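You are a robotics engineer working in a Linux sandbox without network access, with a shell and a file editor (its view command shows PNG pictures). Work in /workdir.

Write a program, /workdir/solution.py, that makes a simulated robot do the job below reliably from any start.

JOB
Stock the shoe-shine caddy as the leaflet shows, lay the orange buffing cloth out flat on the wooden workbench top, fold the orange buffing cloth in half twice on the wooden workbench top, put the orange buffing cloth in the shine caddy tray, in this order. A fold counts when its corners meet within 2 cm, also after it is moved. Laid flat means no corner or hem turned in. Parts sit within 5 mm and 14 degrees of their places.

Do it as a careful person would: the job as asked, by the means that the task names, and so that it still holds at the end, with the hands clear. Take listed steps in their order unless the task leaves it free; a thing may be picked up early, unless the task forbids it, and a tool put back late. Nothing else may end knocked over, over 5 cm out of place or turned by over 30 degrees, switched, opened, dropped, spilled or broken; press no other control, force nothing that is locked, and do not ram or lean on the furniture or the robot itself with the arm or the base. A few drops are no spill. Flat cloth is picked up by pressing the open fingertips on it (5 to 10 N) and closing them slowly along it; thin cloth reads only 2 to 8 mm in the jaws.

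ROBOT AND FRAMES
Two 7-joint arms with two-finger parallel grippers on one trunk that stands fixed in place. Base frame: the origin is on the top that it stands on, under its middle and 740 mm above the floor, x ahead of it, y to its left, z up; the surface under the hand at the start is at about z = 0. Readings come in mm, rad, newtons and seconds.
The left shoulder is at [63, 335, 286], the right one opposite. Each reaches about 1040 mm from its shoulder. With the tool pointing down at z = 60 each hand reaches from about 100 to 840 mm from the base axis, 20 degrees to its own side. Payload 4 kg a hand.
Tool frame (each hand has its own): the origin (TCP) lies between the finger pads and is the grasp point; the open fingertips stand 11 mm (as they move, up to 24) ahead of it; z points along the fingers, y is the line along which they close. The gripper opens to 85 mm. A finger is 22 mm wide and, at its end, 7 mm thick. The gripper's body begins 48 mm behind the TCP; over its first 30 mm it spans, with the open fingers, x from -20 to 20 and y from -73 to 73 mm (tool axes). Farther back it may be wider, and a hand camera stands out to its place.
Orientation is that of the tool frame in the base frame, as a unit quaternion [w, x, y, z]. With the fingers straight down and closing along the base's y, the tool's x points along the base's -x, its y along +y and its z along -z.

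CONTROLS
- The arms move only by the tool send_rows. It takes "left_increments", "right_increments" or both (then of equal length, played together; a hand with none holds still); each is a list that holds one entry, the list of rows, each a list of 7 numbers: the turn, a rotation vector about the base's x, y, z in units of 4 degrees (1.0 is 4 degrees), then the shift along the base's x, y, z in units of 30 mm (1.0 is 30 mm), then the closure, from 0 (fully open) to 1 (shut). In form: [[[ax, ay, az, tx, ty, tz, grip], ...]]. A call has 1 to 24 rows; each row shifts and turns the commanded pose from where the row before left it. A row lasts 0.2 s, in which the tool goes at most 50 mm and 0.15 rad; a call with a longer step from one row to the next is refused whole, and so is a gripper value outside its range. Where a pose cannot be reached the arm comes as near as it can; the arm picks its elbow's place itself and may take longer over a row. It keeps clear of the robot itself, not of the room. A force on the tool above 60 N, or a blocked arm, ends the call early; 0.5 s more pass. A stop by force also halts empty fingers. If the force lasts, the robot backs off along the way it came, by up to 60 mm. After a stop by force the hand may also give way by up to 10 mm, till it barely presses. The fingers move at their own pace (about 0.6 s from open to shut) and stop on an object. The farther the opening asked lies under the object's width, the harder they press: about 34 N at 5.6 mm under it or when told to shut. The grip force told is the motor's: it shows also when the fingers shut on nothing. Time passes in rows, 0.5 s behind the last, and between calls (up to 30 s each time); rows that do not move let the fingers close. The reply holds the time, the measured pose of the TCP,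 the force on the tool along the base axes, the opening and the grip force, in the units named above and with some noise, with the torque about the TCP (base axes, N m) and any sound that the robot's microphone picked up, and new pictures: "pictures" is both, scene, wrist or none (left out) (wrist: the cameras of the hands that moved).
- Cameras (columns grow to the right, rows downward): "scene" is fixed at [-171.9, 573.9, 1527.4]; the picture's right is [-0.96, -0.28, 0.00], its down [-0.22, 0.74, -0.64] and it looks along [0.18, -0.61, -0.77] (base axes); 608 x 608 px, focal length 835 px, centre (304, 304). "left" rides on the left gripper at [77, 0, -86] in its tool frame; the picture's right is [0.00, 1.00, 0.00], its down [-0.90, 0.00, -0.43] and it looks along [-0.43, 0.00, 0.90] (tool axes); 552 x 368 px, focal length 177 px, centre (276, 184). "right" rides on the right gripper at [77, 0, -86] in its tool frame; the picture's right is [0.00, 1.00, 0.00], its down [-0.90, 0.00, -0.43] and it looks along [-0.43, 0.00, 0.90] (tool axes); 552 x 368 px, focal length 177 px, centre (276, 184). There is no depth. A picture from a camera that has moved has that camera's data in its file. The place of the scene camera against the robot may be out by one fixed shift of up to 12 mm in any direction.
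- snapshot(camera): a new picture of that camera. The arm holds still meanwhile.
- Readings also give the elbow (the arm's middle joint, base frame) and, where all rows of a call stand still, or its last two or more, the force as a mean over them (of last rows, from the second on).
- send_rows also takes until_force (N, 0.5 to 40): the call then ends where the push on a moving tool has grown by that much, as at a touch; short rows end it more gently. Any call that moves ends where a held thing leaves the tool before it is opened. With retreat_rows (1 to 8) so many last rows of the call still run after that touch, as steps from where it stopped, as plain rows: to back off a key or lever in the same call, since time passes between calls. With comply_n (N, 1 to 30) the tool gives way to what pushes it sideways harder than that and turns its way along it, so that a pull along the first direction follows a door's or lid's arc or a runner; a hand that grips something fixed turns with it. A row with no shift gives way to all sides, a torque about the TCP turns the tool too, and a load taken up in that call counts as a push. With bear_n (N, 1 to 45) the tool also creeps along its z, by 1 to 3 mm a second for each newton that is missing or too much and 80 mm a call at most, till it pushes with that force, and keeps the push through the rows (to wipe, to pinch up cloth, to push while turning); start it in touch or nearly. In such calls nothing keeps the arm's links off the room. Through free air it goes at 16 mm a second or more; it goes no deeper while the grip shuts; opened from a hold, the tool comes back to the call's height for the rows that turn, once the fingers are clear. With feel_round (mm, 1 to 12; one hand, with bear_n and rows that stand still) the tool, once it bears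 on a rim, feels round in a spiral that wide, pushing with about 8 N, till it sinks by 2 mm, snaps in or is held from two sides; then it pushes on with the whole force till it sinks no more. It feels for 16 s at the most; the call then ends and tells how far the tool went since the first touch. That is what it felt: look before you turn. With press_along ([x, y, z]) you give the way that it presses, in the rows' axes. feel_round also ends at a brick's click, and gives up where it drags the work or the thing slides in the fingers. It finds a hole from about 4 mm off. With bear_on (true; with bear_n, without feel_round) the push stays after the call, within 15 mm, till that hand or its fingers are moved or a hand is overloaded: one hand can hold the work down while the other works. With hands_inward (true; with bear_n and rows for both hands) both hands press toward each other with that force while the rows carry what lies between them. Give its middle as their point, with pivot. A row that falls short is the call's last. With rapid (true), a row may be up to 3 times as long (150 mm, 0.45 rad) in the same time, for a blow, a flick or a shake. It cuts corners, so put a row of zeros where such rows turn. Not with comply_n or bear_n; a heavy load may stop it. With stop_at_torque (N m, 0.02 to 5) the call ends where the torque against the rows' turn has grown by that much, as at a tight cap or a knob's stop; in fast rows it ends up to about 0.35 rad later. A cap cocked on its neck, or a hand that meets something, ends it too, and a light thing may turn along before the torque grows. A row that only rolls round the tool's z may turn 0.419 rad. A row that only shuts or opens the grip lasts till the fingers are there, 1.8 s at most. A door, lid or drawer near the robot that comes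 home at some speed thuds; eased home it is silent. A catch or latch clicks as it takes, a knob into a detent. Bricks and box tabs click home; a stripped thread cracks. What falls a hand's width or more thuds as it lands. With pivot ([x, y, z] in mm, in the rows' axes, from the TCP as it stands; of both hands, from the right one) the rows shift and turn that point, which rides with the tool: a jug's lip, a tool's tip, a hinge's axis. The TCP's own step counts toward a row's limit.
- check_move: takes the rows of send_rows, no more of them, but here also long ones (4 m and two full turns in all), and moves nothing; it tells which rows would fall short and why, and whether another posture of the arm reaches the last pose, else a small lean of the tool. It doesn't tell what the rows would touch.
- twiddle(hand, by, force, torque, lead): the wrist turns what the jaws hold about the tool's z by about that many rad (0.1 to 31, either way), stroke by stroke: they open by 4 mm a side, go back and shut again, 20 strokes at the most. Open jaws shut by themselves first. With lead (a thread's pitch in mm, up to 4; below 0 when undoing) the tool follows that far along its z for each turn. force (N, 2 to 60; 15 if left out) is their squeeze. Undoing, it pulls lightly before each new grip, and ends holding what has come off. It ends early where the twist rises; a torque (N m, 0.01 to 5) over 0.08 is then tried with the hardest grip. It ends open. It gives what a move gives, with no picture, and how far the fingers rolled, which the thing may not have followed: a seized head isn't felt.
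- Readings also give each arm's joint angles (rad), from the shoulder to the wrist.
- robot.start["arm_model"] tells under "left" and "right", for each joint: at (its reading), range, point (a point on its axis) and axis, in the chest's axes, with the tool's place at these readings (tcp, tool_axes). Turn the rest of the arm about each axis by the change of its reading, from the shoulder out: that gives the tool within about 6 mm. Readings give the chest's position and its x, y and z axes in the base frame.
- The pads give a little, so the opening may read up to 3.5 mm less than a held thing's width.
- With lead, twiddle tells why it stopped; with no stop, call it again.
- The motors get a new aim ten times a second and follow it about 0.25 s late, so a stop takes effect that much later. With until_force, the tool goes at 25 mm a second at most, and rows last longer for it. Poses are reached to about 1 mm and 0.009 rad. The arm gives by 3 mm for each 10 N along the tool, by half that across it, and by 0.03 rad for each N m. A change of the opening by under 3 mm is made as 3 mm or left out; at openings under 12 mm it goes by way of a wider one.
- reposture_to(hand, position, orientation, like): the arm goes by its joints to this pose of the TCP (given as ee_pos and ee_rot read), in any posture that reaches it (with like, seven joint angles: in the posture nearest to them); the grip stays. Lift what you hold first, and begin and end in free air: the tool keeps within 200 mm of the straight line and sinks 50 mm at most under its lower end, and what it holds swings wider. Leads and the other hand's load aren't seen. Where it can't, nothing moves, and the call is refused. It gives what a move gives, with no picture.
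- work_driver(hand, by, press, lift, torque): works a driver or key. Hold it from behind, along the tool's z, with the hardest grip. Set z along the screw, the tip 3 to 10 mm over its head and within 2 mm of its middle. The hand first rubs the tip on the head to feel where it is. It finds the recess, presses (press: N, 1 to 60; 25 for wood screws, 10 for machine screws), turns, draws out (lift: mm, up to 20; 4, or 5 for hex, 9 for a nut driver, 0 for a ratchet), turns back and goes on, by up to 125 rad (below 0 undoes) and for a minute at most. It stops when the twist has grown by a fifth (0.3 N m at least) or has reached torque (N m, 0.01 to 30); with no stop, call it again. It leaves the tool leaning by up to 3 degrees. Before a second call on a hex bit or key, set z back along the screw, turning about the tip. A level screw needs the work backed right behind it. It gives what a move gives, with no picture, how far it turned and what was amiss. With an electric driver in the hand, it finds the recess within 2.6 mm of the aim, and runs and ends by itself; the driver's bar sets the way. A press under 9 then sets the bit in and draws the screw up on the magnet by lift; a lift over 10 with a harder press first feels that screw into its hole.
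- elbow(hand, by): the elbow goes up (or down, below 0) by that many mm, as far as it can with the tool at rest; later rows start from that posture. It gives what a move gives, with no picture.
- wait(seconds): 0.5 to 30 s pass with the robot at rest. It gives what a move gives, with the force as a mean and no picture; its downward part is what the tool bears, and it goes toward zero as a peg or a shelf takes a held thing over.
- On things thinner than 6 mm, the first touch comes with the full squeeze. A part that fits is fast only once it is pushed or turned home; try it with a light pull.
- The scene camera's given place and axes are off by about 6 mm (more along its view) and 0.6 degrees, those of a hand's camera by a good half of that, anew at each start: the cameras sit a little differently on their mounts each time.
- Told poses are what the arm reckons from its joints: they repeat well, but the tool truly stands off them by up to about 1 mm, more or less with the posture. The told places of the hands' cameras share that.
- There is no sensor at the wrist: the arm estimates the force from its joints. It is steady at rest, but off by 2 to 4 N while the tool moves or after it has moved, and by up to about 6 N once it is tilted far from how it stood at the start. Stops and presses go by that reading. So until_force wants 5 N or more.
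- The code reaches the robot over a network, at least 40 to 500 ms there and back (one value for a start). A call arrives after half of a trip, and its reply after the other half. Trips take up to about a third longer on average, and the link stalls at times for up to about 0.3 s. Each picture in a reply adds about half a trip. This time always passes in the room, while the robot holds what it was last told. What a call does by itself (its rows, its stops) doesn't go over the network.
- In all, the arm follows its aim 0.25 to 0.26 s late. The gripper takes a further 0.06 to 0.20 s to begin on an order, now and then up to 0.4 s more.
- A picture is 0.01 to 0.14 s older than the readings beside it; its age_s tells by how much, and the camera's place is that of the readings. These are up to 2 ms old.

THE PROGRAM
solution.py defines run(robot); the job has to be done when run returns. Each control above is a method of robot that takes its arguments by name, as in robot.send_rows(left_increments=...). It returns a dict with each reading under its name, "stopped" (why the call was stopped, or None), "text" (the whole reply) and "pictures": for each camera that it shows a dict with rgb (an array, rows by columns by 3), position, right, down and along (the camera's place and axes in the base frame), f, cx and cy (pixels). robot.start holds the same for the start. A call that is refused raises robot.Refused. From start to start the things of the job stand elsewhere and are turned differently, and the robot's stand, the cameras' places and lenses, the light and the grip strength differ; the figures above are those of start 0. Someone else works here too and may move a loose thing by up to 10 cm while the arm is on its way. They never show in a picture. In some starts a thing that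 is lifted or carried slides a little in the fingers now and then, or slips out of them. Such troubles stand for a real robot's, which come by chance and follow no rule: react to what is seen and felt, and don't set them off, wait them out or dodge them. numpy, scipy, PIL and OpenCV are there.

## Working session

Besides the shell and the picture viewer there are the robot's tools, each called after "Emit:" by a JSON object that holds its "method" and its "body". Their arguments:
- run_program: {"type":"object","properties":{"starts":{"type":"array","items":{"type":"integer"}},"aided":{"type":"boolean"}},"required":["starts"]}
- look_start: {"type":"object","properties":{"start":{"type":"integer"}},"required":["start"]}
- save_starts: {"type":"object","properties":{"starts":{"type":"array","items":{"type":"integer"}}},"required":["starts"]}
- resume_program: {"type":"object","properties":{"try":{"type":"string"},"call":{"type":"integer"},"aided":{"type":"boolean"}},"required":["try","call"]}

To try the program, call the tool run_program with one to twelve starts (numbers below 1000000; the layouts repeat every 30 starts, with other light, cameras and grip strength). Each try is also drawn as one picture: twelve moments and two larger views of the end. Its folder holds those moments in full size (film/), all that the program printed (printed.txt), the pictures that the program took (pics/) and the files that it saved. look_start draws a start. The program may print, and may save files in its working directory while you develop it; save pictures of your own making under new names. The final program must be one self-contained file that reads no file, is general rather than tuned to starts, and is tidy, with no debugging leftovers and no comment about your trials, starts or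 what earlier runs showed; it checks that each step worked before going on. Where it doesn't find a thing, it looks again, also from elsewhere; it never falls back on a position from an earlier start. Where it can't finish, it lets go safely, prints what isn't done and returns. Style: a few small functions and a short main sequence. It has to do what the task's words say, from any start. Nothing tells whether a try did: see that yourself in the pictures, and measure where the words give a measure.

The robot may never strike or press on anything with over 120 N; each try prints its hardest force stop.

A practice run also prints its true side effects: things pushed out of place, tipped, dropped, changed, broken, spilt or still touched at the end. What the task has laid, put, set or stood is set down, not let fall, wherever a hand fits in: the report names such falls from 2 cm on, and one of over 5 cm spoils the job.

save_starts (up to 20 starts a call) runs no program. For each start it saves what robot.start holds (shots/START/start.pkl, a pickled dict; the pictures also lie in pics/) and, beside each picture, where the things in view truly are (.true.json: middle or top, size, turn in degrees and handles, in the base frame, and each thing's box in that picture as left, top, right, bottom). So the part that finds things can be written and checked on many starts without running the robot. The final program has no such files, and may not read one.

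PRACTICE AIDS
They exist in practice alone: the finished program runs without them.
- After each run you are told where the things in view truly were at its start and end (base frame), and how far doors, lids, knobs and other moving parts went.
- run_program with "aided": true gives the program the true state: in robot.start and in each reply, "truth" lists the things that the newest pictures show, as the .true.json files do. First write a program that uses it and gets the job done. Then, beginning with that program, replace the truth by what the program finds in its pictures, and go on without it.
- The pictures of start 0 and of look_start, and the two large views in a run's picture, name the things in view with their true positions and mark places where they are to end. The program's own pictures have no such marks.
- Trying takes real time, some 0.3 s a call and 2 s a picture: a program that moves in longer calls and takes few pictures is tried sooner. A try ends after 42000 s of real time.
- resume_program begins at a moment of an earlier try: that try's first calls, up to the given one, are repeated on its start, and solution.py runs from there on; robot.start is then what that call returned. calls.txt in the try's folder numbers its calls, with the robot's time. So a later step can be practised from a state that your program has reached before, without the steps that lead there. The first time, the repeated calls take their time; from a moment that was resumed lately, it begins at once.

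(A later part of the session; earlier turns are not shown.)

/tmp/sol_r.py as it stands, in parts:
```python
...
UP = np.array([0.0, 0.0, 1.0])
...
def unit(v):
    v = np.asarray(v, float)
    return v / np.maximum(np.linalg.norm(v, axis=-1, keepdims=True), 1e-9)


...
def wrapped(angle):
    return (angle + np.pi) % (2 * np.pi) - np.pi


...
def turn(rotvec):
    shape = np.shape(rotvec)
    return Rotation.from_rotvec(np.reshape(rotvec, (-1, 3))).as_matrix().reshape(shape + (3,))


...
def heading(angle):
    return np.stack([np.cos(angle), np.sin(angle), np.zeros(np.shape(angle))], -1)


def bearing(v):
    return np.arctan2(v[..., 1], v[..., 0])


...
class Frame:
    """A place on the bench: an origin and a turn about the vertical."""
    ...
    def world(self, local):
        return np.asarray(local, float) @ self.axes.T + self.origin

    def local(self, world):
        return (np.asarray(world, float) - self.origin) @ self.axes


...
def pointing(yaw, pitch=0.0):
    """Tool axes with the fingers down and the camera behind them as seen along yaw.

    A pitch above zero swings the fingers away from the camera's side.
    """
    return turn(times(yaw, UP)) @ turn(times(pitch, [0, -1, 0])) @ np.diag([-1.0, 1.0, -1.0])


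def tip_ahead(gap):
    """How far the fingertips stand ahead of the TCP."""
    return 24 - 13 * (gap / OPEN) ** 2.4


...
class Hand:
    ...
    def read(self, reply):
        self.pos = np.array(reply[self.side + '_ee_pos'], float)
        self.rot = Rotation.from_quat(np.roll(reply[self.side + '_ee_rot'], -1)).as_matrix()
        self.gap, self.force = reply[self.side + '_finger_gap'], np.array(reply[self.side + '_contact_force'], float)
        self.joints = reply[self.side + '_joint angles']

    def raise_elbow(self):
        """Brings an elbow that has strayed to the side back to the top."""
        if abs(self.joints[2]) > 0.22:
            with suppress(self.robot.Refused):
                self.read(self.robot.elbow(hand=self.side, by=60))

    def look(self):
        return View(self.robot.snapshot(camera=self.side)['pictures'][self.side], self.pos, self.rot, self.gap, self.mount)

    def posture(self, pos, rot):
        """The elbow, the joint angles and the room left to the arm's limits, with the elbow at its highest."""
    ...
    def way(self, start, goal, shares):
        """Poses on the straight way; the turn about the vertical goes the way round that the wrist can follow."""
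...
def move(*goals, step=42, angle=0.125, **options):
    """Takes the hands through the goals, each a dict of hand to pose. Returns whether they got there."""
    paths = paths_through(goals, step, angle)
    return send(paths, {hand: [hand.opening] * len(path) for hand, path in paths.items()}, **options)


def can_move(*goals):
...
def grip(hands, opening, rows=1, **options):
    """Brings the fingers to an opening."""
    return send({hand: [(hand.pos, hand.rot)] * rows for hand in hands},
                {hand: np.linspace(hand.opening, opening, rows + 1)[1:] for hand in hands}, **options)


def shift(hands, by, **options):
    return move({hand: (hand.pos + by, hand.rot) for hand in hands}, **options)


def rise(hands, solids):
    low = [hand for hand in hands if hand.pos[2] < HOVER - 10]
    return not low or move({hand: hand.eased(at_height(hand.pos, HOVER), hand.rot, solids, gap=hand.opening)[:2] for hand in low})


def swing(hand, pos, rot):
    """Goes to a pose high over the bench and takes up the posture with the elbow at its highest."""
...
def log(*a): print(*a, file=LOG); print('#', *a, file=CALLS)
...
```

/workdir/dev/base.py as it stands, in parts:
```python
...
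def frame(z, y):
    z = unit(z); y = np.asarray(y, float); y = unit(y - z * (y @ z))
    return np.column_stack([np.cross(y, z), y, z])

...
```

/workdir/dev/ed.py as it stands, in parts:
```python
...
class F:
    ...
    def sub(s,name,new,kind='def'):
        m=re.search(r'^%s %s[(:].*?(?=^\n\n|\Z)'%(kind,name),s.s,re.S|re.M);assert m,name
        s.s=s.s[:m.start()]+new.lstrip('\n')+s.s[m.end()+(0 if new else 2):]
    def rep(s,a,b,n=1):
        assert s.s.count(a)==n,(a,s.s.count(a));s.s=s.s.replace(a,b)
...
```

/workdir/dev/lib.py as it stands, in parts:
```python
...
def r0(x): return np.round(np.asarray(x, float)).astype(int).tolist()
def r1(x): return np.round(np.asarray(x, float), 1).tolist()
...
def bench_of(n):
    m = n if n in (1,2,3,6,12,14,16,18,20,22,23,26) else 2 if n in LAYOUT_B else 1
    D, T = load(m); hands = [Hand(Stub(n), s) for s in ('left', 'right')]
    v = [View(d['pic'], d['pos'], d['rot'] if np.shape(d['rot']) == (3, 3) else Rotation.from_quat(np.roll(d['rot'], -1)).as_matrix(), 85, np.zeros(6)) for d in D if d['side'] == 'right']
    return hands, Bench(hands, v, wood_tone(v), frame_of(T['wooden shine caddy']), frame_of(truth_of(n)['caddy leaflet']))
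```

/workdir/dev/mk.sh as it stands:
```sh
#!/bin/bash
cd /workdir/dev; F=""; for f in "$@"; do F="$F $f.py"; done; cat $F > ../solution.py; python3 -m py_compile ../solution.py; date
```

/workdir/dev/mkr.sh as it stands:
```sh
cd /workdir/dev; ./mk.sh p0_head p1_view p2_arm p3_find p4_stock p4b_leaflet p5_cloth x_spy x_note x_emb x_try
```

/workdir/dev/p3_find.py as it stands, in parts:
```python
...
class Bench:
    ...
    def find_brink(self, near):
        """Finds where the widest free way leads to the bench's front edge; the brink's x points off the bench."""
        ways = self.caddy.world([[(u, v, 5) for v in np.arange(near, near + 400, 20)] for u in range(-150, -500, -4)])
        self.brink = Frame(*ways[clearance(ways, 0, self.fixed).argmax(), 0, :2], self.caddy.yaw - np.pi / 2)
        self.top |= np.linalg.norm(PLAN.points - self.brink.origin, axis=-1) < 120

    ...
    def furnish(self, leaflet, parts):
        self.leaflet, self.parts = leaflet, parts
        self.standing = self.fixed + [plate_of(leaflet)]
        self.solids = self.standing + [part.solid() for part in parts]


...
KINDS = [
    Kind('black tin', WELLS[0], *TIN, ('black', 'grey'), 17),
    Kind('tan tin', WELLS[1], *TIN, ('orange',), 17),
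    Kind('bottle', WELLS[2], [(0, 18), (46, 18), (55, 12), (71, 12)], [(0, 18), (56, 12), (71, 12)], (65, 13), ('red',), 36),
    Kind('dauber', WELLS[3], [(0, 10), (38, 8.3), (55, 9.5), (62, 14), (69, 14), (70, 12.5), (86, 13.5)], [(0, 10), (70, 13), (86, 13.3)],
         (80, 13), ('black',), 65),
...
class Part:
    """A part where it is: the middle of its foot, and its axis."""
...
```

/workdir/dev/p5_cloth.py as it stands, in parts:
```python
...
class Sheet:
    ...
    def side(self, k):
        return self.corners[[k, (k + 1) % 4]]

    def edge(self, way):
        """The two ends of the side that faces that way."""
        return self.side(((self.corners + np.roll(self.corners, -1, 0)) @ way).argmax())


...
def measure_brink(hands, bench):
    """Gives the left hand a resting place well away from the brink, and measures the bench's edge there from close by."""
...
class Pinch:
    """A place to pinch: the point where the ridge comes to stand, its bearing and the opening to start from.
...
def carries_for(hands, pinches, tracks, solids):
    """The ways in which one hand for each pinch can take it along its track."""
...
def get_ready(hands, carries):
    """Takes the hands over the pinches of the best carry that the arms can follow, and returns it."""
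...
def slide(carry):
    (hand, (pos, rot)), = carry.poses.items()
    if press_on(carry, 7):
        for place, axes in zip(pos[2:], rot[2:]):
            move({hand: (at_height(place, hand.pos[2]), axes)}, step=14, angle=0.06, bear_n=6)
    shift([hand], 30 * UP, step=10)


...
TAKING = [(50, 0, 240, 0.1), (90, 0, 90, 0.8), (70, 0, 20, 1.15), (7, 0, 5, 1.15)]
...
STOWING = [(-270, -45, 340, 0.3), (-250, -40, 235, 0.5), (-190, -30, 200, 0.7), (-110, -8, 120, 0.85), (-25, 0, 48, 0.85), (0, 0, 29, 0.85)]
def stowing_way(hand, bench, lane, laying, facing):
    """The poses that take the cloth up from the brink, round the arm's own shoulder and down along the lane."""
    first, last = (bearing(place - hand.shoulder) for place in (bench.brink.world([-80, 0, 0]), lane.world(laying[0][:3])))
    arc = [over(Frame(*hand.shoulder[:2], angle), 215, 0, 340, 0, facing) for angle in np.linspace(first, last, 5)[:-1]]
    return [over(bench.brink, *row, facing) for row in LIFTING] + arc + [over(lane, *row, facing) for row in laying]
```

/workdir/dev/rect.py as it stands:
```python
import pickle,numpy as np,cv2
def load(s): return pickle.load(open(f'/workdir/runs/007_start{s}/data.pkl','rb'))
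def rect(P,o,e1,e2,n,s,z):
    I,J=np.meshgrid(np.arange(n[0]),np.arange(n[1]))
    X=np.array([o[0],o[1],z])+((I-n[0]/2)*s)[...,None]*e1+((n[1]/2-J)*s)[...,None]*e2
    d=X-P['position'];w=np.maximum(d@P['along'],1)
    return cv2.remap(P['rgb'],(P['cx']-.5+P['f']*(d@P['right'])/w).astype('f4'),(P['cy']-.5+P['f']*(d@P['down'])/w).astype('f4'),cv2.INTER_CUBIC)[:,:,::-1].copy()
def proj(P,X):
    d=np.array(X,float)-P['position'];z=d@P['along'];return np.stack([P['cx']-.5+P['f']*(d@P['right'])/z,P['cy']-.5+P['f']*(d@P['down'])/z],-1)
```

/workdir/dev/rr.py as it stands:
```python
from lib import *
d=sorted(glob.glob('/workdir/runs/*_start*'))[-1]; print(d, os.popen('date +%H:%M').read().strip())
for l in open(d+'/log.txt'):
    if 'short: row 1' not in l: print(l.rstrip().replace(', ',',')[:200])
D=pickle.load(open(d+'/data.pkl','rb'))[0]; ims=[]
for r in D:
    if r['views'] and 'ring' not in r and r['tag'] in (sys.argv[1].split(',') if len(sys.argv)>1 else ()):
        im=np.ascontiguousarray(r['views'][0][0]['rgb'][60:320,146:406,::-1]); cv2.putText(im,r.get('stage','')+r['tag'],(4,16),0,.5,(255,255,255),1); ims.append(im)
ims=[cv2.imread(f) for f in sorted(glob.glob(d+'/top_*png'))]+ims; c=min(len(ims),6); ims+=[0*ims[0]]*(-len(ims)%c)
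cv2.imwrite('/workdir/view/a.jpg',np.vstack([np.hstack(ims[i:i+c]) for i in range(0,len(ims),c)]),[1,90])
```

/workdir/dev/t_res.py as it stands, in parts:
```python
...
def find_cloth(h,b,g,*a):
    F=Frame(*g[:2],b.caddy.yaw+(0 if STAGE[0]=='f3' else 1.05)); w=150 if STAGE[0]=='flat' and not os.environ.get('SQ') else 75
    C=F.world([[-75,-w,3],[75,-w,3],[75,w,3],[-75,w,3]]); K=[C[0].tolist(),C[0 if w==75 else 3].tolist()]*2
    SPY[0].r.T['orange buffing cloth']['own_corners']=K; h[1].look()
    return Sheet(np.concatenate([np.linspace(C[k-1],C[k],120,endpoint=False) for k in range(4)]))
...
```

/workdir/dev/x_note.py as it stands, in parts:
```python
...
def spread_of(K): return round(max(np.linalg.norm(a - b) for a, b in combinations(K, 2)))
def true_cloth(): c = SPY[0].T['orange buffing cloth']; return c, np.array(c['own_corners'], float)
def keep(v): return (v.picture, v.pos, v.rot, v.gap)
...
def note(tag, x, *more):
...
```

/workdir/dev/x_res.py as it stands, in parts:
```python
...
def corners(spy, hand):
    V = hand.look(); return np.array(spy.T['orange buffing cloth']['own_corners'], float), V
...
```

View /workdir/view/a.jpg

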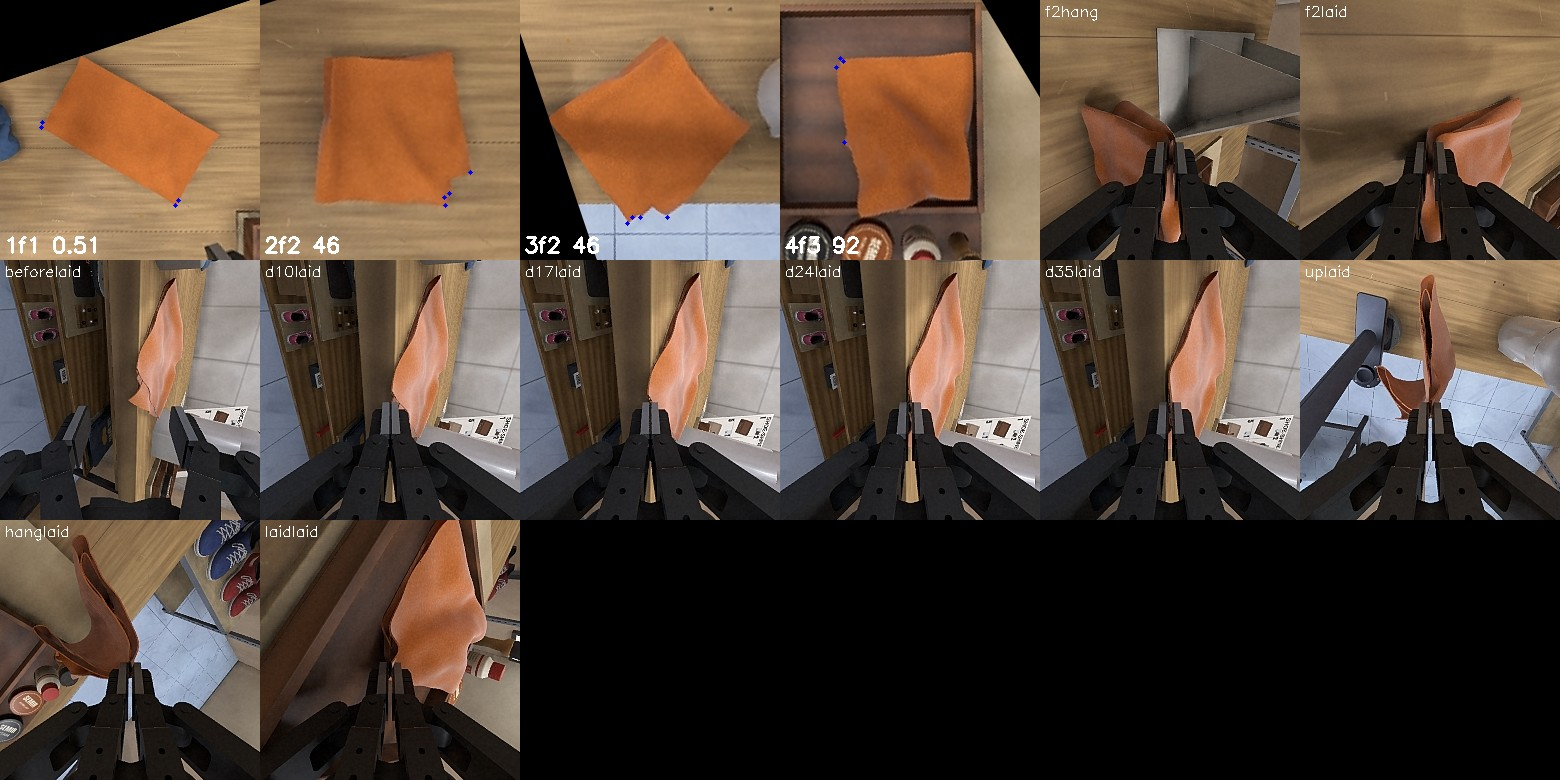

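```bash
cd /workdir; for r in 050 051 052 053; do python3 dev/a42.py $r f2 carry; done; python3 dev/a42.py 045 f2 carry | grep -A2 ' M ' | grep -v '^--'; python3 dev/a42.py 042 f2 carry | head -30; tail -32 runs/053_start9/moves.txt | cut -c1-170
```

```text
== 9 771 gaps [5.1, 3.6] [4.8, 3.6] sides [156, 295, 157, 292] None 70 None 18 None
  pre  -148,68,1 -147,79,6 149,73,1 146,82,9 | tips 0,60,13 0,-60,14 | id [3 0 2 1]
  carr -118,71,1 -115,79,5 117,76,1 115,80,9
  f2   -128,61,1 -128,74,6 -126,65,1 -81,70,1
== 9 784 gaps [4.4, 6.1] [4.4, 6.1] sides [155, 295, 157, 292] None 70 None 18 None
  pre  -148,70,1 -146,82,6 150,75,1 147,84,9 | tips 0,59,15 0,-59,13 | id [3 0 2 1]
  carr -129,62,1 -105,91,2 117,75,1 115,81,9
  f2   -144,49,1 -116,85,7 -121,72,4 -115,77,3
== 0 907 gaps [36.0, 57.1] [36.0, 57.1] sides [155, 296, 156, 296] M 84 18 14 True
  pre  -149,67,1 -149,79,3 147,68,1 145,77,4 | tips 0,-59,0 0,59,0 | id [1 2 0 3]
  carr -113,68,1 -113,75,3 113,69,1 112,72,5
== 0 1327 gaps [4.8, 3.6] [4.4, 3.6] sides [315, 146, 315, 146] M 84 8 14 False
  pre  -157,67,1 -151,74,1 160,64,2 160,68,5 | tips 0,57,14 0,-57,21 | id [2 3 1 0]
  carr -121,70,1 -114,74,3 126,69,2 122,74,5
== 2 1032 gaps [9.7, 11.5] [9.7, 4.3] sides [317, 148, 316, 143] M 84 8 24 False
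  pre  -158,-65,1 -154,-76,1 158,-64,4 161,-72,7 | tips 0,49,22 0,-49,19 | id [0 1 3 2]
  carr -121,-78,1 -119,-80,2 129,-60,3 131,-65,6
== 4 1197 gaps [4.0, 6.4] [4.0, 6.4] sides [154, 294, 158, 295] M 84 8 24 False
  pre  -147,-69,5 -149,-79,8 148,-66,1 136,-70,21 | tips 0,57,18 0,-57,18 | id [3 0 2 1]
  carr -112,-63,6 -111,-70,8 113,-64,1 93,-71,22
== 9 769 gaps [7.6, 4.0] [7.2, 4.0] sides [155, 295, 157, 292] M 70 8 14 True
  pre  -149,-70,1 -146,-79,9 148,-62,1 147,-73,6 | tips 0,62,19 0,-62,16 | id [2 1 3 0]
  carr -116,-73,1 -114,-78,8 118,-69,1 117,-79,5
== 11 776 gaps [3.4, 4.6] [3.4, 4.2] sides [146, 314, 140, 320] M 70 8 24 False
  pre  -159,-75,1 -143,-68,19 157,-68,3 159,-63,15 | tips 0,48,21 0,-48,17 | id [0 1 3 2]
  carr -134,-65,1 -118,-60,20 105,-76,2 113,-73,14
== 13 1013 gaps [3.5, 4.0] [3.5, 4.0] sides [146, 315, 145, 314] M 84 8 14 False
  pre  -155,-66,1 -153,-71,10 162,-52,4 160,-66,5 | tips 0,56,22 0,-56,15 | id [2 3 1 0]
  carr -125,-55,1 -121,-56,10 126,-61,8 104,-84,2
== 27 1530 gaps [4.5, 6.1] [4.5, 4.8] sides [144, 316, 146, 316] M 70 18 24 False
  pre  -155,-68,2 -152,-80,6 164,-58,1 154,-56,12 | tips 0,50,14 0,-50,10 | id [1 0 2 3]
  carr -126,-66,2 -125,-74,7 117,-84,1 110,-75,12
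== 0 483 gaps [4.4, 3.2] [4.4, 3.2] sides [144, 314, 146, 315] None 72 None None None
  pre  -155,79,1 -160,62,8 153,71,1 142,57,1 | tips 0,51,10 0,-51,8 | id [0 1 2 3]
  carr -123,76,1 -126,60,7 125,62,1 115,46,1
  f2   -125,71,1 -125,65,11 -100,71,2 -138,26,12
== 1 650 gaps [2.9] [2.9] sides [141, 316, 143, 324] None 72 None None None
  pre  -153,-58,1 -164,-46,9 163,-48,1 149,-60,1 | tips 0,0,5 | id [1 0 2 3]
  carr -126,-59,1 -128,-52,8 144,-51,1 120,-64,1
  f2   -126,-56,3 -122,-61,12 -157,-48,1 -108,-65,1
== 1 1113 gaps [2.9] [2.9] sides [157, 293, 156, 299] None 72 None None None
  pre  -149,-56,3 -144,-65,10 145,-57,1 148,-63,7 | tips 0,0,5 | id [0 3 1 2]
  carr -134,-58,4 -116,-68,6 115,-62,1 107,-73,5
  f2   -138,-63,1 -116,-59,28 -101,-54,15 -85,-84,12
== 2 1230 gaps [4.0] [3.2] sides [316, 148, 314, 143] None 72 None None None
  pre  -158,-54,1 -154,-57,4 159,-58,1 159,-53,1 | tips 0,0,3 | id [2 3 0 1]
  carr -134,-56,1 -126,-58,6 124,-62,1 125,-58,1
  f2   -137,-67,2 -125,-64,8 -107,-64,6 -121,-50,1
== 5 1074 gaps [3.6] [3.6] sides [319, 144, 313, 144] None 72 None None None
  pre  -158,-53,1 -162,-56,8 155,-58,3 160,-48,4 | tips 0,0,3 | id [1 0 3 2]
  carr -125,-59,2 -127,-62,10 110,-79,3 128,-72,4
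  f2   -120,-64,2 -119,-73,10 -74,-95,7 -96,-96,1
== 8 428 gaps [2.7] [2.7] sides [139, 317, 147, 315] None 72 None None None
  pre  -156,-58,1 -160,-48,2 156,-27,1 151,-60,1 | tips 0,0,5 | id [1 0 2 3]
  carr -138,-58,1 -123,-62,2 135,-31,1 115,-66,1
  f2   -145,-48,1 -127,-56,1 -134,-26,2 -106,-67,4
== 16 636 gaps [3.2] [3.2] sides [153, 297, 156, 309] None 56 None None None
  pre  -137,61,1 -157,46,8 158,58,1 137,65,10 | tips 0,0,9 | id [3 0 2 1]
  carr -117,67,1 -130,55,11 134,62,1 112,68,10
  f2   -135,34,1 -133,62,10 -131,52,3 -96,44,1
== 22 760 gaps [10.0] [10.0] sides [325, 144, 316, 147] None 56 None None None
  pre  -139,-75,1 -153,-49,17 170,-41,2 154,-53,5 | tips 0,0,7 | id [2 3 1 0]
54 866.9 look<rec snap {'camera': 'right'} 
# d17 z 5 [[4, -18, 5], [-2, -12, 1], [-1, -4, 3], [-1, 26, -7]] xy 44 46 [0.0]
55 869.1 trial<run send   r[-96.6, -158.7, 14.8] F[1, 1, -1] g50.0 q[2.7, 1.2, -0.0, 1.7, 0.4, 1.4, -1.5]
56 870.0 trial<run send   r[-89.5, -157.9, 15.5] F[1, 2, 0] g50.0 q[2.7, 1.2, -0.0, 1.7, 0.4, 1.4, -1.5]
57 872.4 trial<run send   r[-89.8, -158.7, 16.0] F[3, 2, 1] g2.5 q[2.7, 1.2, -0.0, 1.7, 0.4, 1.4, -1.5]
58 873.4 trial<run send   r[-89.8, -158.7, 15.9] F[3, 2, 1] g2.5 q[2.7, 1.2, -0.0, 1.7, 0.4, 1.4, -1.5]
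59 873.4 look<rec snap {'camera': 'right'} 
# d24 z 6 [[10, -18, 11], [3, -12, 8], [5, -4, 8], [8, 26, 0]] xy 44 45 [2.5]
60 875.6 trial<run send   r[-90.0, -158.6, 15.3] F[3, 2, -1] g50.4 q[2.7, 1.2, -0.0, 1.7, 0.4, 1.4, -1.5]
61 876.5 trial<run send   r[-87.7, -158.8, 14.3] F[1, 0, 0] g50.4 q[2.7, 1.2, -0.0, 1.7, 0.4, 1.4, -1.5]
62 879.5 trial<run send   r[-87.2, -158.5, 15.6] F[3, 0, 3] g2.5 q[2.7, 1.2, -0.0, 1.7, 0.4, 1.4, -1.5]
63 880.6 trial<run send   r[-87.1, -158.5, 15.6] F[3, 0, 3] g2.5 q[2.7, 1.2, -0.0, 1.7, 0.4, 1.4, -1.5]
64 880.6 look<rec snap {'camera': 'right'} 
# d35 z 6 [[12, -18, 12], [6, -12, 8], [6, -4, 8], [10, 25, -1]] xy 43 45 [2.5]
65 885.8 trial<run send   r[12.0, -119.9, 363.3] F[-1, -2, -2] g2.5 q[2.1, -0.2, 0.2, 1.9, 0.1, 1.5, -1.7]
66 885.8 look<rec snap {'camera': 'right'} 
# up z 339 [[-19, -4, 353], [-12, -3, 345], [-3, -1, 345], [32, -28, 314]] xy 56 69 [2.5]
67 891.5 trial<run send   r[183.8, -529.4, 363.0] F[0, 0, -1] g2.5 q[0.9, -0.8, 0.8, 1.9, 0.6, 1.9, -2.1]
68 895.0 trial<run send   r[78.1, -692.9, 256.4] F[1, -1, -1] g2.5 q[0.8, -0.7, 1.3, 2.1, 1.1, 1.5, -0.6]
69 896.6 raise_elbow<trial elbo {'by': 60}  r[77.9, -692.9, 256.1] F[-1, -1, -2] g2.5 q[0.7, -0.4, 1.5, 2.1, 1.0, 1.2, -0.4]
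70 898.4 trial<run send   r[79.0, -693.3, 256.0] F[-1, -1, -2] g2.5 q[0.7, -0.4, 1.5, 2.1, 1.0, 1.2, -0.4]
71 898.4 look<rec snap {'camera': 'right'} 
# hang z 235 [[6, -17, 247], [3, -13, 240], [3, -5, 240], [37, 19, 188]] xy 47 75 [2.5]
72 903.7 trial<run send   r[227.4, -488.0, 49.8] F[-8, -10, 14] g2.5 q[2.5, -1.1, 2.3, 2.3, 1.1, 1.4, -2.0]
73 903.7 look<rec snap {'camera': 'right'} 
# laid z 34 [[9, -17, 43], [4, -13, 38], [4, -5, 37], [-48, 51, 19]] xy 88 92 [2.5]
74 906.1 trial<run send   r[225.8, -488.6, 51.6] F[-4, -5, 6] g19.6 q[2.5, -1.1, 2.3, 2.3, 1.1, 1.4, -2.0]
75 908.1 trial<run send   r[257.7, -458.6, 78.6] F[-2, -3, -3] g19.9 q[2.6, -1.0, 2.2, 2.2, 1.0, 1.5, -1.9]
76 910.0 rise<trial send   r[257.0, -458.2, 310.4] F[0, -2, -2] g19.9 q[2.3, -0.5, 1.9, 2.0, 0.6, 1.9, -1.4]
77 919.2 swing<look_down repo   r[150.1, -483.0, 309.8] F[2, -1, 0] g19.9 q[-1.0, -0.3, 0.0, 2.1, 0.0, 1.4, -0.0]
78 919.2 look<look_down snap {'camera': 'right'} 
# 4 f3 t919 share 0.22 sides [108, 150, 153, 168] blunt [2, 4, 1, 10] rag 13 | open 0.24 top 58 [[21, -12, 22], [17, -12, 19], [17, -2, 21], [-47, 51, 20]] spread 92Traceback (most recent call last):
  File "/workdir/dev/a42.py", line 12, in <module>
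    prev=[x for x in D[:i] if 'ring' in x][-1]
         ~~~~~~~~~~~~~~~~~~~~~~~~~~~~~~~~~^^^^
IndexError: list index out of range
Traceback (most recent call last):
  File "/workdir/dev/a42.py", line 12, in <module>
    prev=[x for x in D[:i] if 'ring' in x][-1]
         ~~~~~~~~~~~~~~~~~~~~~~~~~~~~~~~~~^^^^
IndexError: list index out of range
```

```bash
cd /workdir; cat dev/ed.py dev/lib.py dev/t_res.py; sed -n '/^class Bench/,/^class Kind/p' dev/p3_find.py
```

```text
import re
class F:
    def __init__(s,p): s.p='/workdir/dev/'+p+'.py';s.s=open(s.p).read()
    def sub(s,name,new,kind='def'):
        m=re.search(r'^%s %s[(:].*?(?=^\n\n|\Z)'%(kind,name),s.s,re.S|re.M);assert m,name
        s.s=s.s[:m.start()]+new.lstrip('\n')+s.s[m.end()+(0 if new else 2):]
    def rep(s,a,b,n=1):
        assert s.s.count(a)==n,(a,s.s.count(a));s.s=s.s.replace(a,b)
    def __enter__(s): return s
    def __exit__(s,t,*a):
        if t is None: open(s.p,'w').write(s.s)
import pickle, sys, os
_src = ''.join(open(f'/workdir/dev/{p}.py').read() for p in ('p0_head','p1_view','p2_arm','p3_find','p4_stock','p4b_leaflet','p5_cloth'))
exec(_src)
def r0(x): return np.round(np.asarray(x, float)).astype(int).tolist()
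def r1(x): return np.round(np.asarray(x, float), 1).tolist()
def note(*a): pass
import glob, json
from rect import load
class Stub:
    def __init__(s, n): s.start = pickle.load(open(f'/workdir/shots/{n}/start.pkl', 'rb'))
def truth_of(n):
    T = {}
    for f in glob.glob(f'/workdir/shots/{n}/pics/*.true.json'):
        t = json.load(open(f)); T.update({x['name']: x for x in (t if isinstance(t, list) else t.get('things'))})
    return T
def frame_of(t): return Frame(*t['centre'][:2], np.radians(t['yaw']))
LAYOUT_B = (2, 6, 12, 22, 24, 29)
def bench_of(n):
    m = n if n in (1,2,3,6,12,14,16,18,20,22,23,26) else 2 if n in LAYOUT_B else 1
    D, T = load(m); hands = [Hand(Stub(n), s) for s in ('left', 'right')]
    v = [View(d['pic'], d['pos'], d['rot'] if np.shape(d['rot']) == (3, 3) else Rotation.from_quat(np.roll(d['rot'], -1)).as_matrix(), 85, np.zeros(6)) for d in D if d['side'] == 'right']
    return hands, Bench(hands, v, wood_tone(v), frame_of(T['wooden shine caddy']), frame_of(truth_of(n)['caddy leaflet']))
import sys
s=open('/workdir/solution.py').read()+'''
def find_cloth(h,b,g,*a):
    F=Frame(*g[:2],b.caddy.yaw+(0 if STAGE[0]=='f3' else 1.05)); w=150 if STAGE[0]=='flat' and not os.environ.get('SQ') else 75
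    C=F.world([[-75,-w,3],[75,-w,3],[75,w,3],[-75,w,3]]); K=[C[0].tolist(),C[0 if w==75 else 3].tolist()]*2
    SPY[0].r.T['orange buffing cloth']['own_corners']=K; h[1].look()
    return Sheet(np.concatenate([np.linspace(C[k-1],C[k],120,endpoint=False) for k in range(4)]))
import os
'''
open('/tmp/sol_r.py','w').write(s); sys.argv=['',1]
exec(open('/workdir/dev/mock.py').read().replace('/workdir/solution.py','/tmp/sol_r.py'))
print('\n'.join(l[:90] for l in open('log.txt').read().split('\n')))
class Bench:
    """What stands on the bench, as solids to keep clear of, and the middle of the room between the caddy and the shirt."""

    def __init__(self, hands, views, wood, caddy, leaflet):
        def box(u, v, top):
            return Solid(caddy.world([np.mean(u), np.mean(v), 0]), [np.ptp(u) / 2, np.ptp(v) / 2, top], caddy.axes)

        bare = np.max([view.at(coloured(view, wood, 'wood'), PLAN.points) for view in views], axis=0) > 0.6
        bare = largest_patch(ndimage.binary_opening(bare, iterations=4))
        blue = pooled(views, [coloured(view, wood, 'blue') for view in views], PLAN.points) > 0.3
        (start, near, _), (end, wall, _) = np.percentile(caddy.local(PLAN.points[bare]), [0.05, 99.95], axis=0)
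        start = min(start, caddy.local(hands[0].shoulder)[0] - 45)
        self.wood, self.caddy, self.top = wood, caddy, box((start, end), (near, wall), 9).distance(PLAN.points) < 0
        shirt = Heap(largest_patch(ndimage.binary_opening(blue & self.top & ~bare, iterations=3)))
        self.fixed = robot_solids(hands) + [
            shirt, box((-2000, 2000), (wall, 2000), 2000), box((min(end, 530) + 20, 2000), (-2000, 2000), 2000),
            box((-2000, 2000), (-2000, near - 480), 2000), box((-2000, start - 45), (wall - 300, 2000), 2000),
            box((-120, 230), (-155, 155), 12), box((-112, 112), (-146, -70), BLOCK_TOP),
            box((-112, 112), (-74.7, -67.7), RIM), box((-112, 112), (139, 146), RIM),
            box((-112, -105), (-74, 146), RIM), box((105, 112), (-74, 146), RIM)]
        strips = caddy.world([[(u, v, 50) for v in np.arange(wall - 470, wall - 100, 10)] for u in range(-120, -600, -5)])
        width = 5 * len(list(takewhile(lambda strip: shirt.distance(strip).min() > 0, strips)))
        self.middle = caddy.world([-120 - max(width, 360) / 2, wall - 290, 0])
        self.furnish(leaflet, [])
        self.find_brink(near)

    def find_brink(self, near):
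        """Finds where the widest free way leads to the bench's front edge; the brink's x points off the bench."""
        ways = self.caddy.world([[(u, v, 5) for v in np.arange(near, near + 400, 20)] for u in range(-150, -500, -4)])
        self.brink = Frame(*ways[clearance(ways, 0, self.fixed).argmax(), 0, :2], self.caddy.yaw - np.pi / 2)
        self.top |= np.linalg.norm(PLAN.points - self.brink.origin, axis=-1) < 120

    def part(self, kind):
        return next((part for part in self.parts if part.kind is kind), None)

    def others(self, kind):
        return [part for part in self.parts if part.kind is not kind]

    def furnish(self, leaflet, parts):
        self.leaflet, self.parts = leaflet, parts
        self.standing = self.fixed + [plate_of(leaflet)]
        self.solids = self.standing + [part.solid() for part in parts]


# ---------------------------------------------------------------- the parts

class Kind:
```

```bash
cd /workdir/dev; cp p5_cloth.py old_p5i.py; cat > /tmp/e.py <<'EOF'
from ed import F
with F('p2_arm') as f:
    f.rep("""    body = [(0, 0, -88""", """    fingers += [(0, side * y, z, 9) for y, z in ((55 + 0.08 * gap, -63 - 0.28 * gap), (41 + 0.28 * gap, -45 - 0.22 * gap)) for side in (-1, 1)]
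    body = [(0, 0, -88""")
with F('p5_cloth') as f:
    f.sub('slides', '''
def slides(hands, bench, sheet, out, overhang):
    """The ways to press on the folded cloth and slide it, that way first, till it overhangs the bench's edge."""
    brink, pinch, reach = bench.brink, Pinch(sheet.middle, bearing(out) + np.pi / 2, 70, level=4), ((sheet.ring - sheet.middle) @ out).max()
    start, end = brink.local(pinch.point), [overhang - reach, 0, pinch.point[2]]
    via = [max(start[0], -200 - reach), 0, end[2]]
    points = brink.world(np.r_[np.linspace(start, via, 5)[1:], np.linspace(via, end, 4)[1:]])
    turns = wrapped(brink.yaw - bearing(out)) * np.minimum(np.arange(1, 8) / 4, 1)
    return carries_for(hands, [pinch], [(points, turns, 0 * points)], bench.solids)
''')
    f.sub('over', '''
def over(frame, along, aside, z, roll, facing, pitch=0.0):
    """The pose with the fingertips at that place of the frame, closing along its x and rolled to point back along it."""
    rot = turn(roll * frame.axes[:, 1]) @ pointing(frame.yaw + facing * np.pi / 2, pitch)
    return frame.world([along, aside, z]) - tip_ahead(0) * rot[:, 2], rot
''')
    f.rep("TAKING = [(50, 0, 240, 0.1), (90, 0, 90, 0.8), (70, 0, 20, 1.15), (7, 0, 5, 1.15)]", """TAKING = [(40, 0, 240, 0.1), (80, 0, 90, 0.8), (60, 0, 15, 1.15), (0, 0, 3, 1.15)]
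FOLDING = [(-6, 0, 22, 0.8), (-25, 0, 42, 0.2), (-40, 0, 49, -0.1), (-57, 0, 54, -0.4), (-100, 0, 48, -0.8), (-170, 0, 32, -0.85)]""")
EOF
python3 - <<'EOF'
exec(open('/tmp/e.py').read())
from lib import *
for n in (1,2,6,14):
    hands,b=bench_of(n); b.find_brink(-202); b.furnish(Frame(*b.caddy.world([170,345,0])[:2],b.caddy.yaw),[Part(k,b.caddy.world(k.well),UP) for k in KINDS]); h=hands[1]
    print(n,r0(b.caddy.local(b.brink.origin)),r0(b.brink.local(h.shoulder)))
    S=Frame(*b.brink.world([8,0,0])[:2],b.brink.yaw)
    for f in (1,-1):
        for p in (-.45,-.35,-.25,-.15,0,.15,.25,.35,.45):
            P=[over(S,*r,f,p) for r in TAKING+FOLDING+[(-254,0,14,-.85)]]; pos,rot=map(np.array,zip(*P))
            room=h.room(pos,rot,10,b.solids)
            if room.min()>-12: print(' ',f,p,r0(room),r1(h.posture(pos,rot)[1][:,6]))
EOF
```

```text
1 [-370, -202, 0] [-117, 165, 286]
  1 0.15 [32, 41, 54, 53, 19, 17, -4, -8, 29, 41, 43] [-0.8, -1.1, -1.2, -1.2, -1.0, -0.7, -0.2, 0.4, 1.0, 1.1, 1.1]
  1 0.25 [8, 41, 55, 46, 7, 2, 5, 6, 17, 42, 44] [-0.7, -1.1, -1.2, -1.2, -1.0, -0.6, -0.2, 0.3, 0.9, 1.0, 1.1]
  -1 -0.25 [8, 41, 55, 54, 42, 14, 19, 20, 40, 42, 44] [2.4, 2.0, 2.0, 2.0, 2.1, 2.5, 2.9, -2.8, -2.2, -2.2, -2.1]
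  -1 -0.15 [40, 41, 54, 53, 42, 40, -4, -8, 40, 41, 43] [2.4, 2.0, 1.9, 1.9, 2.1, 2.5, 2.9, -2.7, -2.1, -2.1, -2.1]
2 [-242, -202, 0] [-116, -167, 286]
  1 -0.45 [54, 42, 51, 55, 44, 41, 13, 20, 41, 43, 28] [-2.5, -2.0, -1.9, -2.0, -2.2, -2.6, -3.0, 2.9, 2.3, 2.3, 2.1]
  1 -0.35 [56, 41, 56, 54, 43, 42, 15, 25, 40, 42, 39] [-2.4, -2.0, -1.9, -2.0, -2.1, -2.6, -2.9, 2.9, 2.3, 2.2, 2.1]
  1 -0.25 [57, 41, 55, 54, 42, 43, 18, 22, 40, 41, 44] [-2.4, -2.0, -2.0, -2.0, -2.1, -2.5, -2.9, 2.8, 2.2, 2.2, 2.1]
  1 -0.15 [58, 40, 54, 53, 42, 40, -2, -6, 40, 41, 43] [-2.4, -2.0, -1.9, -1.9, -2.1, -2.5, -2.9, 2.7, 2.1, 2.1, 2.1]
  -1 0.15 [58, 40, 54, 53, 42, 40, -2, -6, 40, 41, 25] [0.8, 1.1, 1.2, 1.2, 1.0, 0.7, 0.2, -0.4, -1.0, -1.1, -1.1]
  -1 0.25 [57, 41, 55, 54, 42, 43, 25, 22, 40, 31, 14] [0.7, 1.1, 1.2, 1.2, 1.0, 0.6, 0.2, -0.3, -0.9, -1.0, -1.1]
  -1 0.35 [56, 41, 56, 54, 43, 42, 44, 42, 40, 21, 3] [0.7, 1.1, 1.2, 1.1, 1.0, 0.6, 0.2, -0.3, -0.9, -0.9, -1.0]
  -1 0.45 [54, 42, 51, 55, 44, 41, 42, 41, 31, 12, -6] [0.7, 1.1, 1.2, 1.2, 1.0, 0.5, 0.2, -0.2, -0.8, -0.9, -1.0]
6 [-242, -202, 0] [-116, -167, 286]
  1 -0.45 [54, 42, 51, 56, 44, 41, 13, 20, 41, 43, 28] [-2.5, -2.0, -1.9, -2.0, -2.2, -2.6, -3.0, 2.9, 2.3, 2.3, 2.1]
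  1 -0.35 [56, 41, 56, 55, 43, 42, 15, 25, 40, 42, 39] [-2.4, -2.0, -1.9, -2.0, -2.1, -2.6, -2.9, 2.9, 2.3, 2.2, 2.1]
  1 -0.25 [58, 41, 55, 54, 42, 43, 18, 22, 40, 42, 44] [-2.4, -2.0, -2.0, -2.0, -2.1, -2.5, -2.9, 2.8, 2.2, 2.2, 2.1]
  1 -0.15 [58, 41, 54, 53, 42, 41, -2, -6, 40, 41, 43] [-2.4, -2.0, -1.9, -1.9, -2.1, -2.5, -2.9, 2.8, 2.1, 2.1, 2.1]
  -1 0.15 [58, 41, 54, 53, 42, 41, -2, -6, 40, 41, 25] [0.8, 1.1, 1.2, 1.2, 1.0, 0.7, 0.2, -0.4, -1.0, -1.1, -1.1]
  -1 0.25 [58, 41, 55, 54, 42, 43, 26, 22, 40, 31, 14] [0.7, 1.1, 1.2, 1.2, 1.0, 0.6, 0.2, -0.3, -0.9, -1.0, -1.0]
  -1 0.35 [56, 41, 56, 55, 43, 42, 44, 42, 40, 21, 3] [0.7, 1.1, 1.2, 1.1, 1.0, 0.6, 0.2, -0.3, -0.9, -0.9, -1.0]
  -1 0.45 [54, 42, 51, 56, 44, 41, 42, 41, 31, 12, -6] [0.7, 1.1, 1.2, 1.2, 1.0, 0.5, 0.2, -0.2, -0.8, -0.9, -1.0]
14 [-370, -202, 0] [-117, 165, 286]
  1 0.15 [32, 41, 54, 53, 19, 17, -4, -8, 29, 41, 43] [-0.8, -1.1, -1.2, -1.2, -1.0, -0.7, -0.2, 0.4, 1.0, 1.1, 1.1]
  1 0.25 [8, 41, 55, 46, 7, 2, 5, 6, 17, 41, 44] [-0.7, -1.1, -1.2, -1.2, -1.0, -0.6, -0.2, 0.3, 0.9, 1.0, 1.1]
  -1 -0.25 [8, 41, 55, 54, 42, 14, 19, 20, 40, 41, 44] [2.4, 2.0, 2.0, 2.0, 2.1, 2.5, 2.9, -2.8, -2.2, -2.2, -2.1]
  -1 -0.15 [40, 41, 54, 53, 42, 40, -4, -8, 40, 41, 43] [2.4, 2.0, 1.9, 1.9, 2.1, 2.5, 2.9, -2.7, -2.1, -2.1, -2.1]
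```

```bash
cd /workdir/dev; cp x_try.py old_try53.py; python3 - <<'EOF'
from ed import F
with F('p5_cloth') as f:
    f.rep("FOLDING = [(-6, 0, 22, 0.8), (-25, 0, 42, 0.2), (-40, 0, 49, -0.1), (-57, 0, 54, -0.4), (-100, 0, 48, -0.8), (-170, 0, 32, -0.85)]",
          "FOLDING = [(-8, 0, 26, 0.8), (-33, 0, 52, 0.2), (-55, 0, 66, -0.15), (-85, 0, 66, -0.5), (-125, 0, 50, -0.8), (-180, 0, 34, -0.8)]")
    f.rep("STOWING = [(-270, -45, 340, 0.3), (-250, -40, 235, 0.5), (-190, -30, 200, 0.7), (-110, -8, 120, 0.85), (-25, 0, 48, 0.85), (0, 0, 29, 0.85)]",
          "STOWING = [(-300, -45, 340, 0.3), (-270, -40, 245, 0.4), (-200, -30, 210, 0.5), (-110, -8, 125, 0.55), (-25, 0, 52, 0.5), (0, 0, 34, 0.45)]")
EOF
cat > x_try.py <<'EOF'
def rec(name, hs, lane, tag='laid'):
    v = CTX['hands'][1].look(); c = np.mean([h.pos + 24 * h.rot[:, 2] for h in hs], 0); K = true_cloth()[1]; L = lane.local(K)
    DATA.append(dict(tag=tag, stage=name, K=K, views=[keep(v)])); log(name, r0(lane.local(c)), r0(L), 'xy', spread_of(K[:, :2]), spread_of(K), [h.gap for h in hs])
def trial(spy, hands, bench):
    bench.find_brink(-204.4); B = bench.brink; h = hands[1]; measure_brink(hands, bench)
    sheet = find_cloth(hands, bench, bench.middle, 330); note('f1', sheet, B); STAGE[0] = 'f2'
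    out = max((unit(sheet.side(k).mean(0) - sheet.middle) for k in range(4) if sheet.sides[k] < 220), key=lambda o: o @ B.axes[:, 0])
    carry = get_ready(hands, slides(hands, bench, sheet, out, 29)); log('slide', [x.side for x in carry.poses], r0(np.degrees(wrapped(B.yaw - bearing(out)))))
    slide(carry); rise(hands, bench.solids)
    sheet = find_cloth(hands, bench, B.world([-120, 0, 0]), 330); note('f1', sheet, B)
    near, far = sheet.edge(B.axes[:, 0]).mean(0), sheet.edge(-B.axes[:, 0]).mean(0); out = unit(near - far); L = np.linalg.norm(near - far); d = min(B.local(near)[0] - 7, 22)
    S = Frame(*(near - d * out)[:2], bearing(out)); log('near', r0(B.local(near)), r0(L), r0(d)); h.opening = 60
    P = [{h: over(S, *r, 1, 0.19)} for r in TAKING + FOLDING + [(-L + 2 * d + 6, 0, 15, -0.8)]]
    log('ready', swing(h, *P[0][h]), can_move(*P[1:]), move(*P[1:3], step=24)); rec('before', [h], B)
    move(P[3], step=10); grip([h], 0, 6); rec('grip', [h], B)
    for k in (4, 6, 8, 10):
        ok = move(*P[k:k + 2], step=20, angle=0.06); rec('p%d' % k, [h], B)
    grip([h], 14, 3); shift([h], -h.rot[:, 2] * 40, step=8); rise(hands, bench.solids)
    sheet = find_cloth(hands, bench, B.world([-190, 0, 0]), 310); note('f2', sheet, B); STAGE[0] = 'f3'
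    if spread_of(true_cloth()[1]) > 40: return
    tip = sheet.corners[np.linalg.norm(sheet.corners - true_cloth()[1].mean(0), axis=1).argmin()]
    carry = get_ready(hands, slides(hands, bench, sheet, unit(tip - sheet.middle), 42)); log('slide', [x.side for x in carry.poses], r0(np.degrees(wrapped(B.yaw - bearing(tip - sheet.middle)))))
    slide(carry); rise(hands, bench.solids)
    sheet = find_cloth(hands, bench, B.world([-60, 0, 0]), 310); note('f2', sheet, B); R = B.local(sheet.ring); tip = R[R[:, 0] > R[:, 0].max() - 15].mean(0); log('tip', r0(tip), R[:, 0].max())
    B = bench.brink = Frame(*B.world([max(R[:, 0].max() - 35, 7), tip[1], 0])[:2], B.yaw); f = 1; h.opening = 60
    yaw = bench.caddy.yaw + np.radians(135); L = Frame(*(bench.caddy.world([0, 36, 0]) + 74 * heading(yaw))[:2], yaw)
    take = [{h: over(B, *r, f)} for r in TAKING]; way = [{h: p} for p in stowing_way(h, bench, L, STOWING, f)]
    log('ready', swing(h, *take[0][h]), can_move(*take[1:], *way), move(*take[1:], step=24)); grip([h], 0, 6); rec('grip', [h], B)
    move(*way[:3], step=20); move(*way[3:8], step=28); h.raise_elbow(); move(*[way[7]] * 6); rec('hang', [h], L)
    move(*way[8:], step=16); rec('laid', [h], L)
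    grip([h], 20, 3); shift([h], -h.rot[:, 2] * 50, step=8); rise(hands, bench.solids)
    sheet = find_cloth(hands, bench, bench.caddy.world([0, 36, 0]), 310); note('f3', sheet, L)
EOF
bash mkr.sh; python3 t_res.py | tail -22
```

```text
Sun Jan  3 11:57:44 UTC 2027
brink [-370.0, -201.5, 0.0] [1.0]
1 f1 t2 share 0.49 sides [150, 300, 150, 300] blunt [0, 0, 0, 0] rag 0 | open 0.23 top 70 
slide ['left'] -60
2 f1 t15 share 0.24 sides [150, 150, 150, 150] blunt [0, 0, 0, 0] rag 0 | open 0.23 top 70
near [-55, -37, 3] 150 -62
ready True True True
before [51, -98, 15] [[-18, 28, 3], [-18, 28, 3], [-18, 28, 3], [-18, 28, 3]] xy 0 0 [np.f
grip [-1, -68, 3] [[-18, 28, 3], [-18, 28, 3], [-18, 28, 3], [-18, 28, 3]] xy 0 0 [3.0]
p4 [-30, -52, 52] [[-18, 28, 3], [-18, 28, 3], [-18, 28, 3], [-18, 28, 3]] xy 0 0 [3.0]
p6 [-75, -26, 66] [[-18, 28, 3], [-18, 28, 3], [-18, 28, 3], [-18, 28, 3]] xy 0 0 [3.0]
p8 [-157, 21, 34] [[-18, 28, 3], [-18, 28, 3], [-18, 28, 3], [-18, 28, 3]] xy 0 0 [3.0]
p10 [-234, 65, 15] [[-18, 28, 3], [-18, 28, 3], [-18, 28, 3], [-18, 28, 3]] xy 0 0 [3.0]
3 f2 t26 share 0.24 sides [150, 150, 150, 150] blunt [0, 0, 0, 0] rag 0 | open 0.23 top 70
slide ['left'] -15
4 f2 t39 share 0.24 sides [150, 150, 150, 150] blunt [0, 0, 0, 0] rag 0 | open 0.23 top 70
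tip [14, 0, 3] 15.000000000000004
ready True True True
grip [0, 0, 3] [[8, -75, 3], [8, -75, 3], [8, -75, 3], [8, -75, 3]] xy 0 0 [3.0]
hang [-270, -40, 245] [[60, 495, 3], [60, 495, 3], [60, 495, 3], [60, 495, 3]] xy 0 0 [3.0
laid [0, 0, 34] [[60, 495, 3], [60, 495, 3], [60, 495, 3], [60, 495, 3]] xy 0 0 [3.0]
5 f3 t51 share 0.24 sides [150, 150, 150, 150] blunt [0, 0, 0, 0] rag 0 | open 0.23 top 70
```

Emit:
{"method": "resume_program", "body": {"try": "045_start9", "call": 321, "aided": true}}

```text
start 9: the program ran to its end; ended at 937 s after 77 calls; force stops 0; side effects: none; picture: runs/054_start9/film.png
truly, at the start (base frame, mm): black polish tin middle [36.0, -776.0, 21.0], turned 72.0 degrees; tan polish tin middle [112.0, -725.0, 24.0], turned 175.0 degrees; leather cream bottle middle [215.0, -791.0, 36.0], turned -152.0 degrees; polish dauber middle [221.0, -690.0, 55.0], turned -12.0 degrees; orange buffing cloth middle [212.0, -175.0, 21.0], its own corners [[167.0, -143.0, 1.0], [114.0, -197.0, 26.0], [273.0, -159.0, 8.0], [276.0, -106.0, 2.0]], 23% lying open; wooden workbench top top [340.0, -340.0, 0.0], turned -90.0 degrees; shine caddy tray top [181.0, -535.0, 18.0], turned -90.0 degrees; blue work t-shirt middle [482.0, 143.0, 44.0], its own corners (two of the hem, then the upper outer ends) [[388.0, 135.0, 4.0], [492.0, 161.0, 2.0], [401.0, 14.0, 12.0], [413.0, 202.0, 1.0]], the middle of its top edge [592.0, 111.0, 4.0], 12% lying open; shining board middle [145.0, -590.0, 6.0], turned -90.0 degrees; wooden shine caddy middle [145.0, -535.0, 28.0], turned -90.0 degrees; caddy leaflet middle [494.0, -399.0, 133.0], turned -85.0 degrees
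truly, at the end (base frame, mm): black polish tin middle [34.0, -461.0, 30.0], turned 173.0 degrees; tan polish tin middle [34.0, -524.0, 30.0], turned 157.0 degrees; leather cream bottle middle [34.0, -580.0, 54.0], turned -170.0 degrees; polish dauber middle [34.0, -622.0, 61.0], turned -69.0 degrees; orange buffing cloth middle [183.0, -531.0, 34.0], its own corners [[257.0, -453.0, 19.0], [217.0, -502.0, 20.0], [141.0, -542.0, 19.0], [256.0, -453.0, 41.0]], 23% lying open; wooden workbench top top [340.0, -340.0, 0.0], turned -90.0 degrees; shine caddy tray top [181.0, -535.0, 18.0], turned -90.0 degrees; wooden shine caddy middle [145.0, -535.0, 28.0], turned -90.0 degrees; shining board middle [145.0, -590.0, 6.0], turned -90.0 degrees; blue work t-shirt middle [482.0, 143.0, 44.0], its own corners (two of the hem, then the upper outer ends) [[388.0, 135.0, 4.0], [492.0, 161.0, 2.0], [401.0, 14.0, 12.0], [413.0, 202.0, 1.0]], the middle of its top edge [592.0, 111.0, 4.0], 12% lying open
```

```bash
cd /workdir; python3 dev/rr.py hang,laid
```

```text
/workdir/runs/054_start9 12:05
brink [-370.0,-204.6,0.0] [1.0]
1 f1 t756 share 0.49 sides [156,296,157,292] blunt [1,1,7,3] rag 4 | open 0.51 top 17 [[-369,135,6],[-517,-118,9],[-526,-116,1],[-378,142,1]] spread [12,12]
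slide ['left'] -60
2 f1 t794 share 0.48 sides [154,289,158,279] blunt [0,5,3,5] rag 4 | open 0.5 top 16 [[24,-80,1],[-268,-85,9],[-270,-76,1],[20,-69,-9]] spread [12,15]
near [14,1,3] 284 7
ready True True True
before [67,1,15] [[24,-80,1],[-268,-85,9],[-270,-76,1],[20,-69,-9]] xy 294 294 [60.4]
grip [8,1,4] [[23,-79,5],[-268,-85,9],[-270,-76,1],[22,-66,-4]] xy 293 293 [2.9]
p4 [-26,0,51] [[-26,-80,65],[-268,-85,9],[-270,-76,1],[4,-57,51]] xy 275 279 [2.9]
p6 [-79,-1,67] [[-121,-67,55],[-268,-85,9],[-270,-76,1],[-91,-66,73]] xy 179 193 [2.9]
p8 [-172,-2,34] [[-193,-78,17],[-268,-85,9],[-270,-76,1],[-184,-70,29]] xy 86 91 [2.9]
p10 [-258,-4,15] [[-270,-84,8],[-270,-84,7],[-271,-76,1],[-265,-74,18]] xy 11 18 [2.9]
3 f2 t833 share 0.24 sides [160,144,149,143] blunt [7,6,3,10] rag 8 | open 0.26 top 25 [[-269,-84,8],[-270,-84,6],[-271,-76,1],[-266,-73,13]] spread 14
slide ['left'] 133
  ! 865.0 the left forearm leant on something,up to 18 N
  ! 866.5 the left forearm leant on something,up to 17 N
4 f2 t881 share 0.23 sides [140,161,146,145] blunt [8,5,5,11] rag 8 | open 0.26 top 25 [[46,-1,-22],[46,-3,-24],[34,-10,-30],[42,-4,-8]] spread 24
tip [28,-2,3] 34.573741160220784
ready True True True
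grip [1,-1,4] [[-4,1,0],[6,-2,-19],[-5,-4,-23],[37,-2,21]] xy 42 61 [4.0]
hang [-270,-40,245] [[-271,-41,238],[-263,-38,216],[-174,11,26],[-256,-37,282]] xy 111 273 [3.6]
laid [0,0,35] [[-3,-1,28],[-22,-1,19],[-107,23,19],[16,2,71]] xy 125 135 [3.6]
5 f3 t937 share 0.20 sides [96,156,156,165] blunt [7,13,5,18] rag 10 | open 0.23 top 60 [[38,4,19],[-25,-2,20],[-107,23,19],[37,5,41]] spread 147
```

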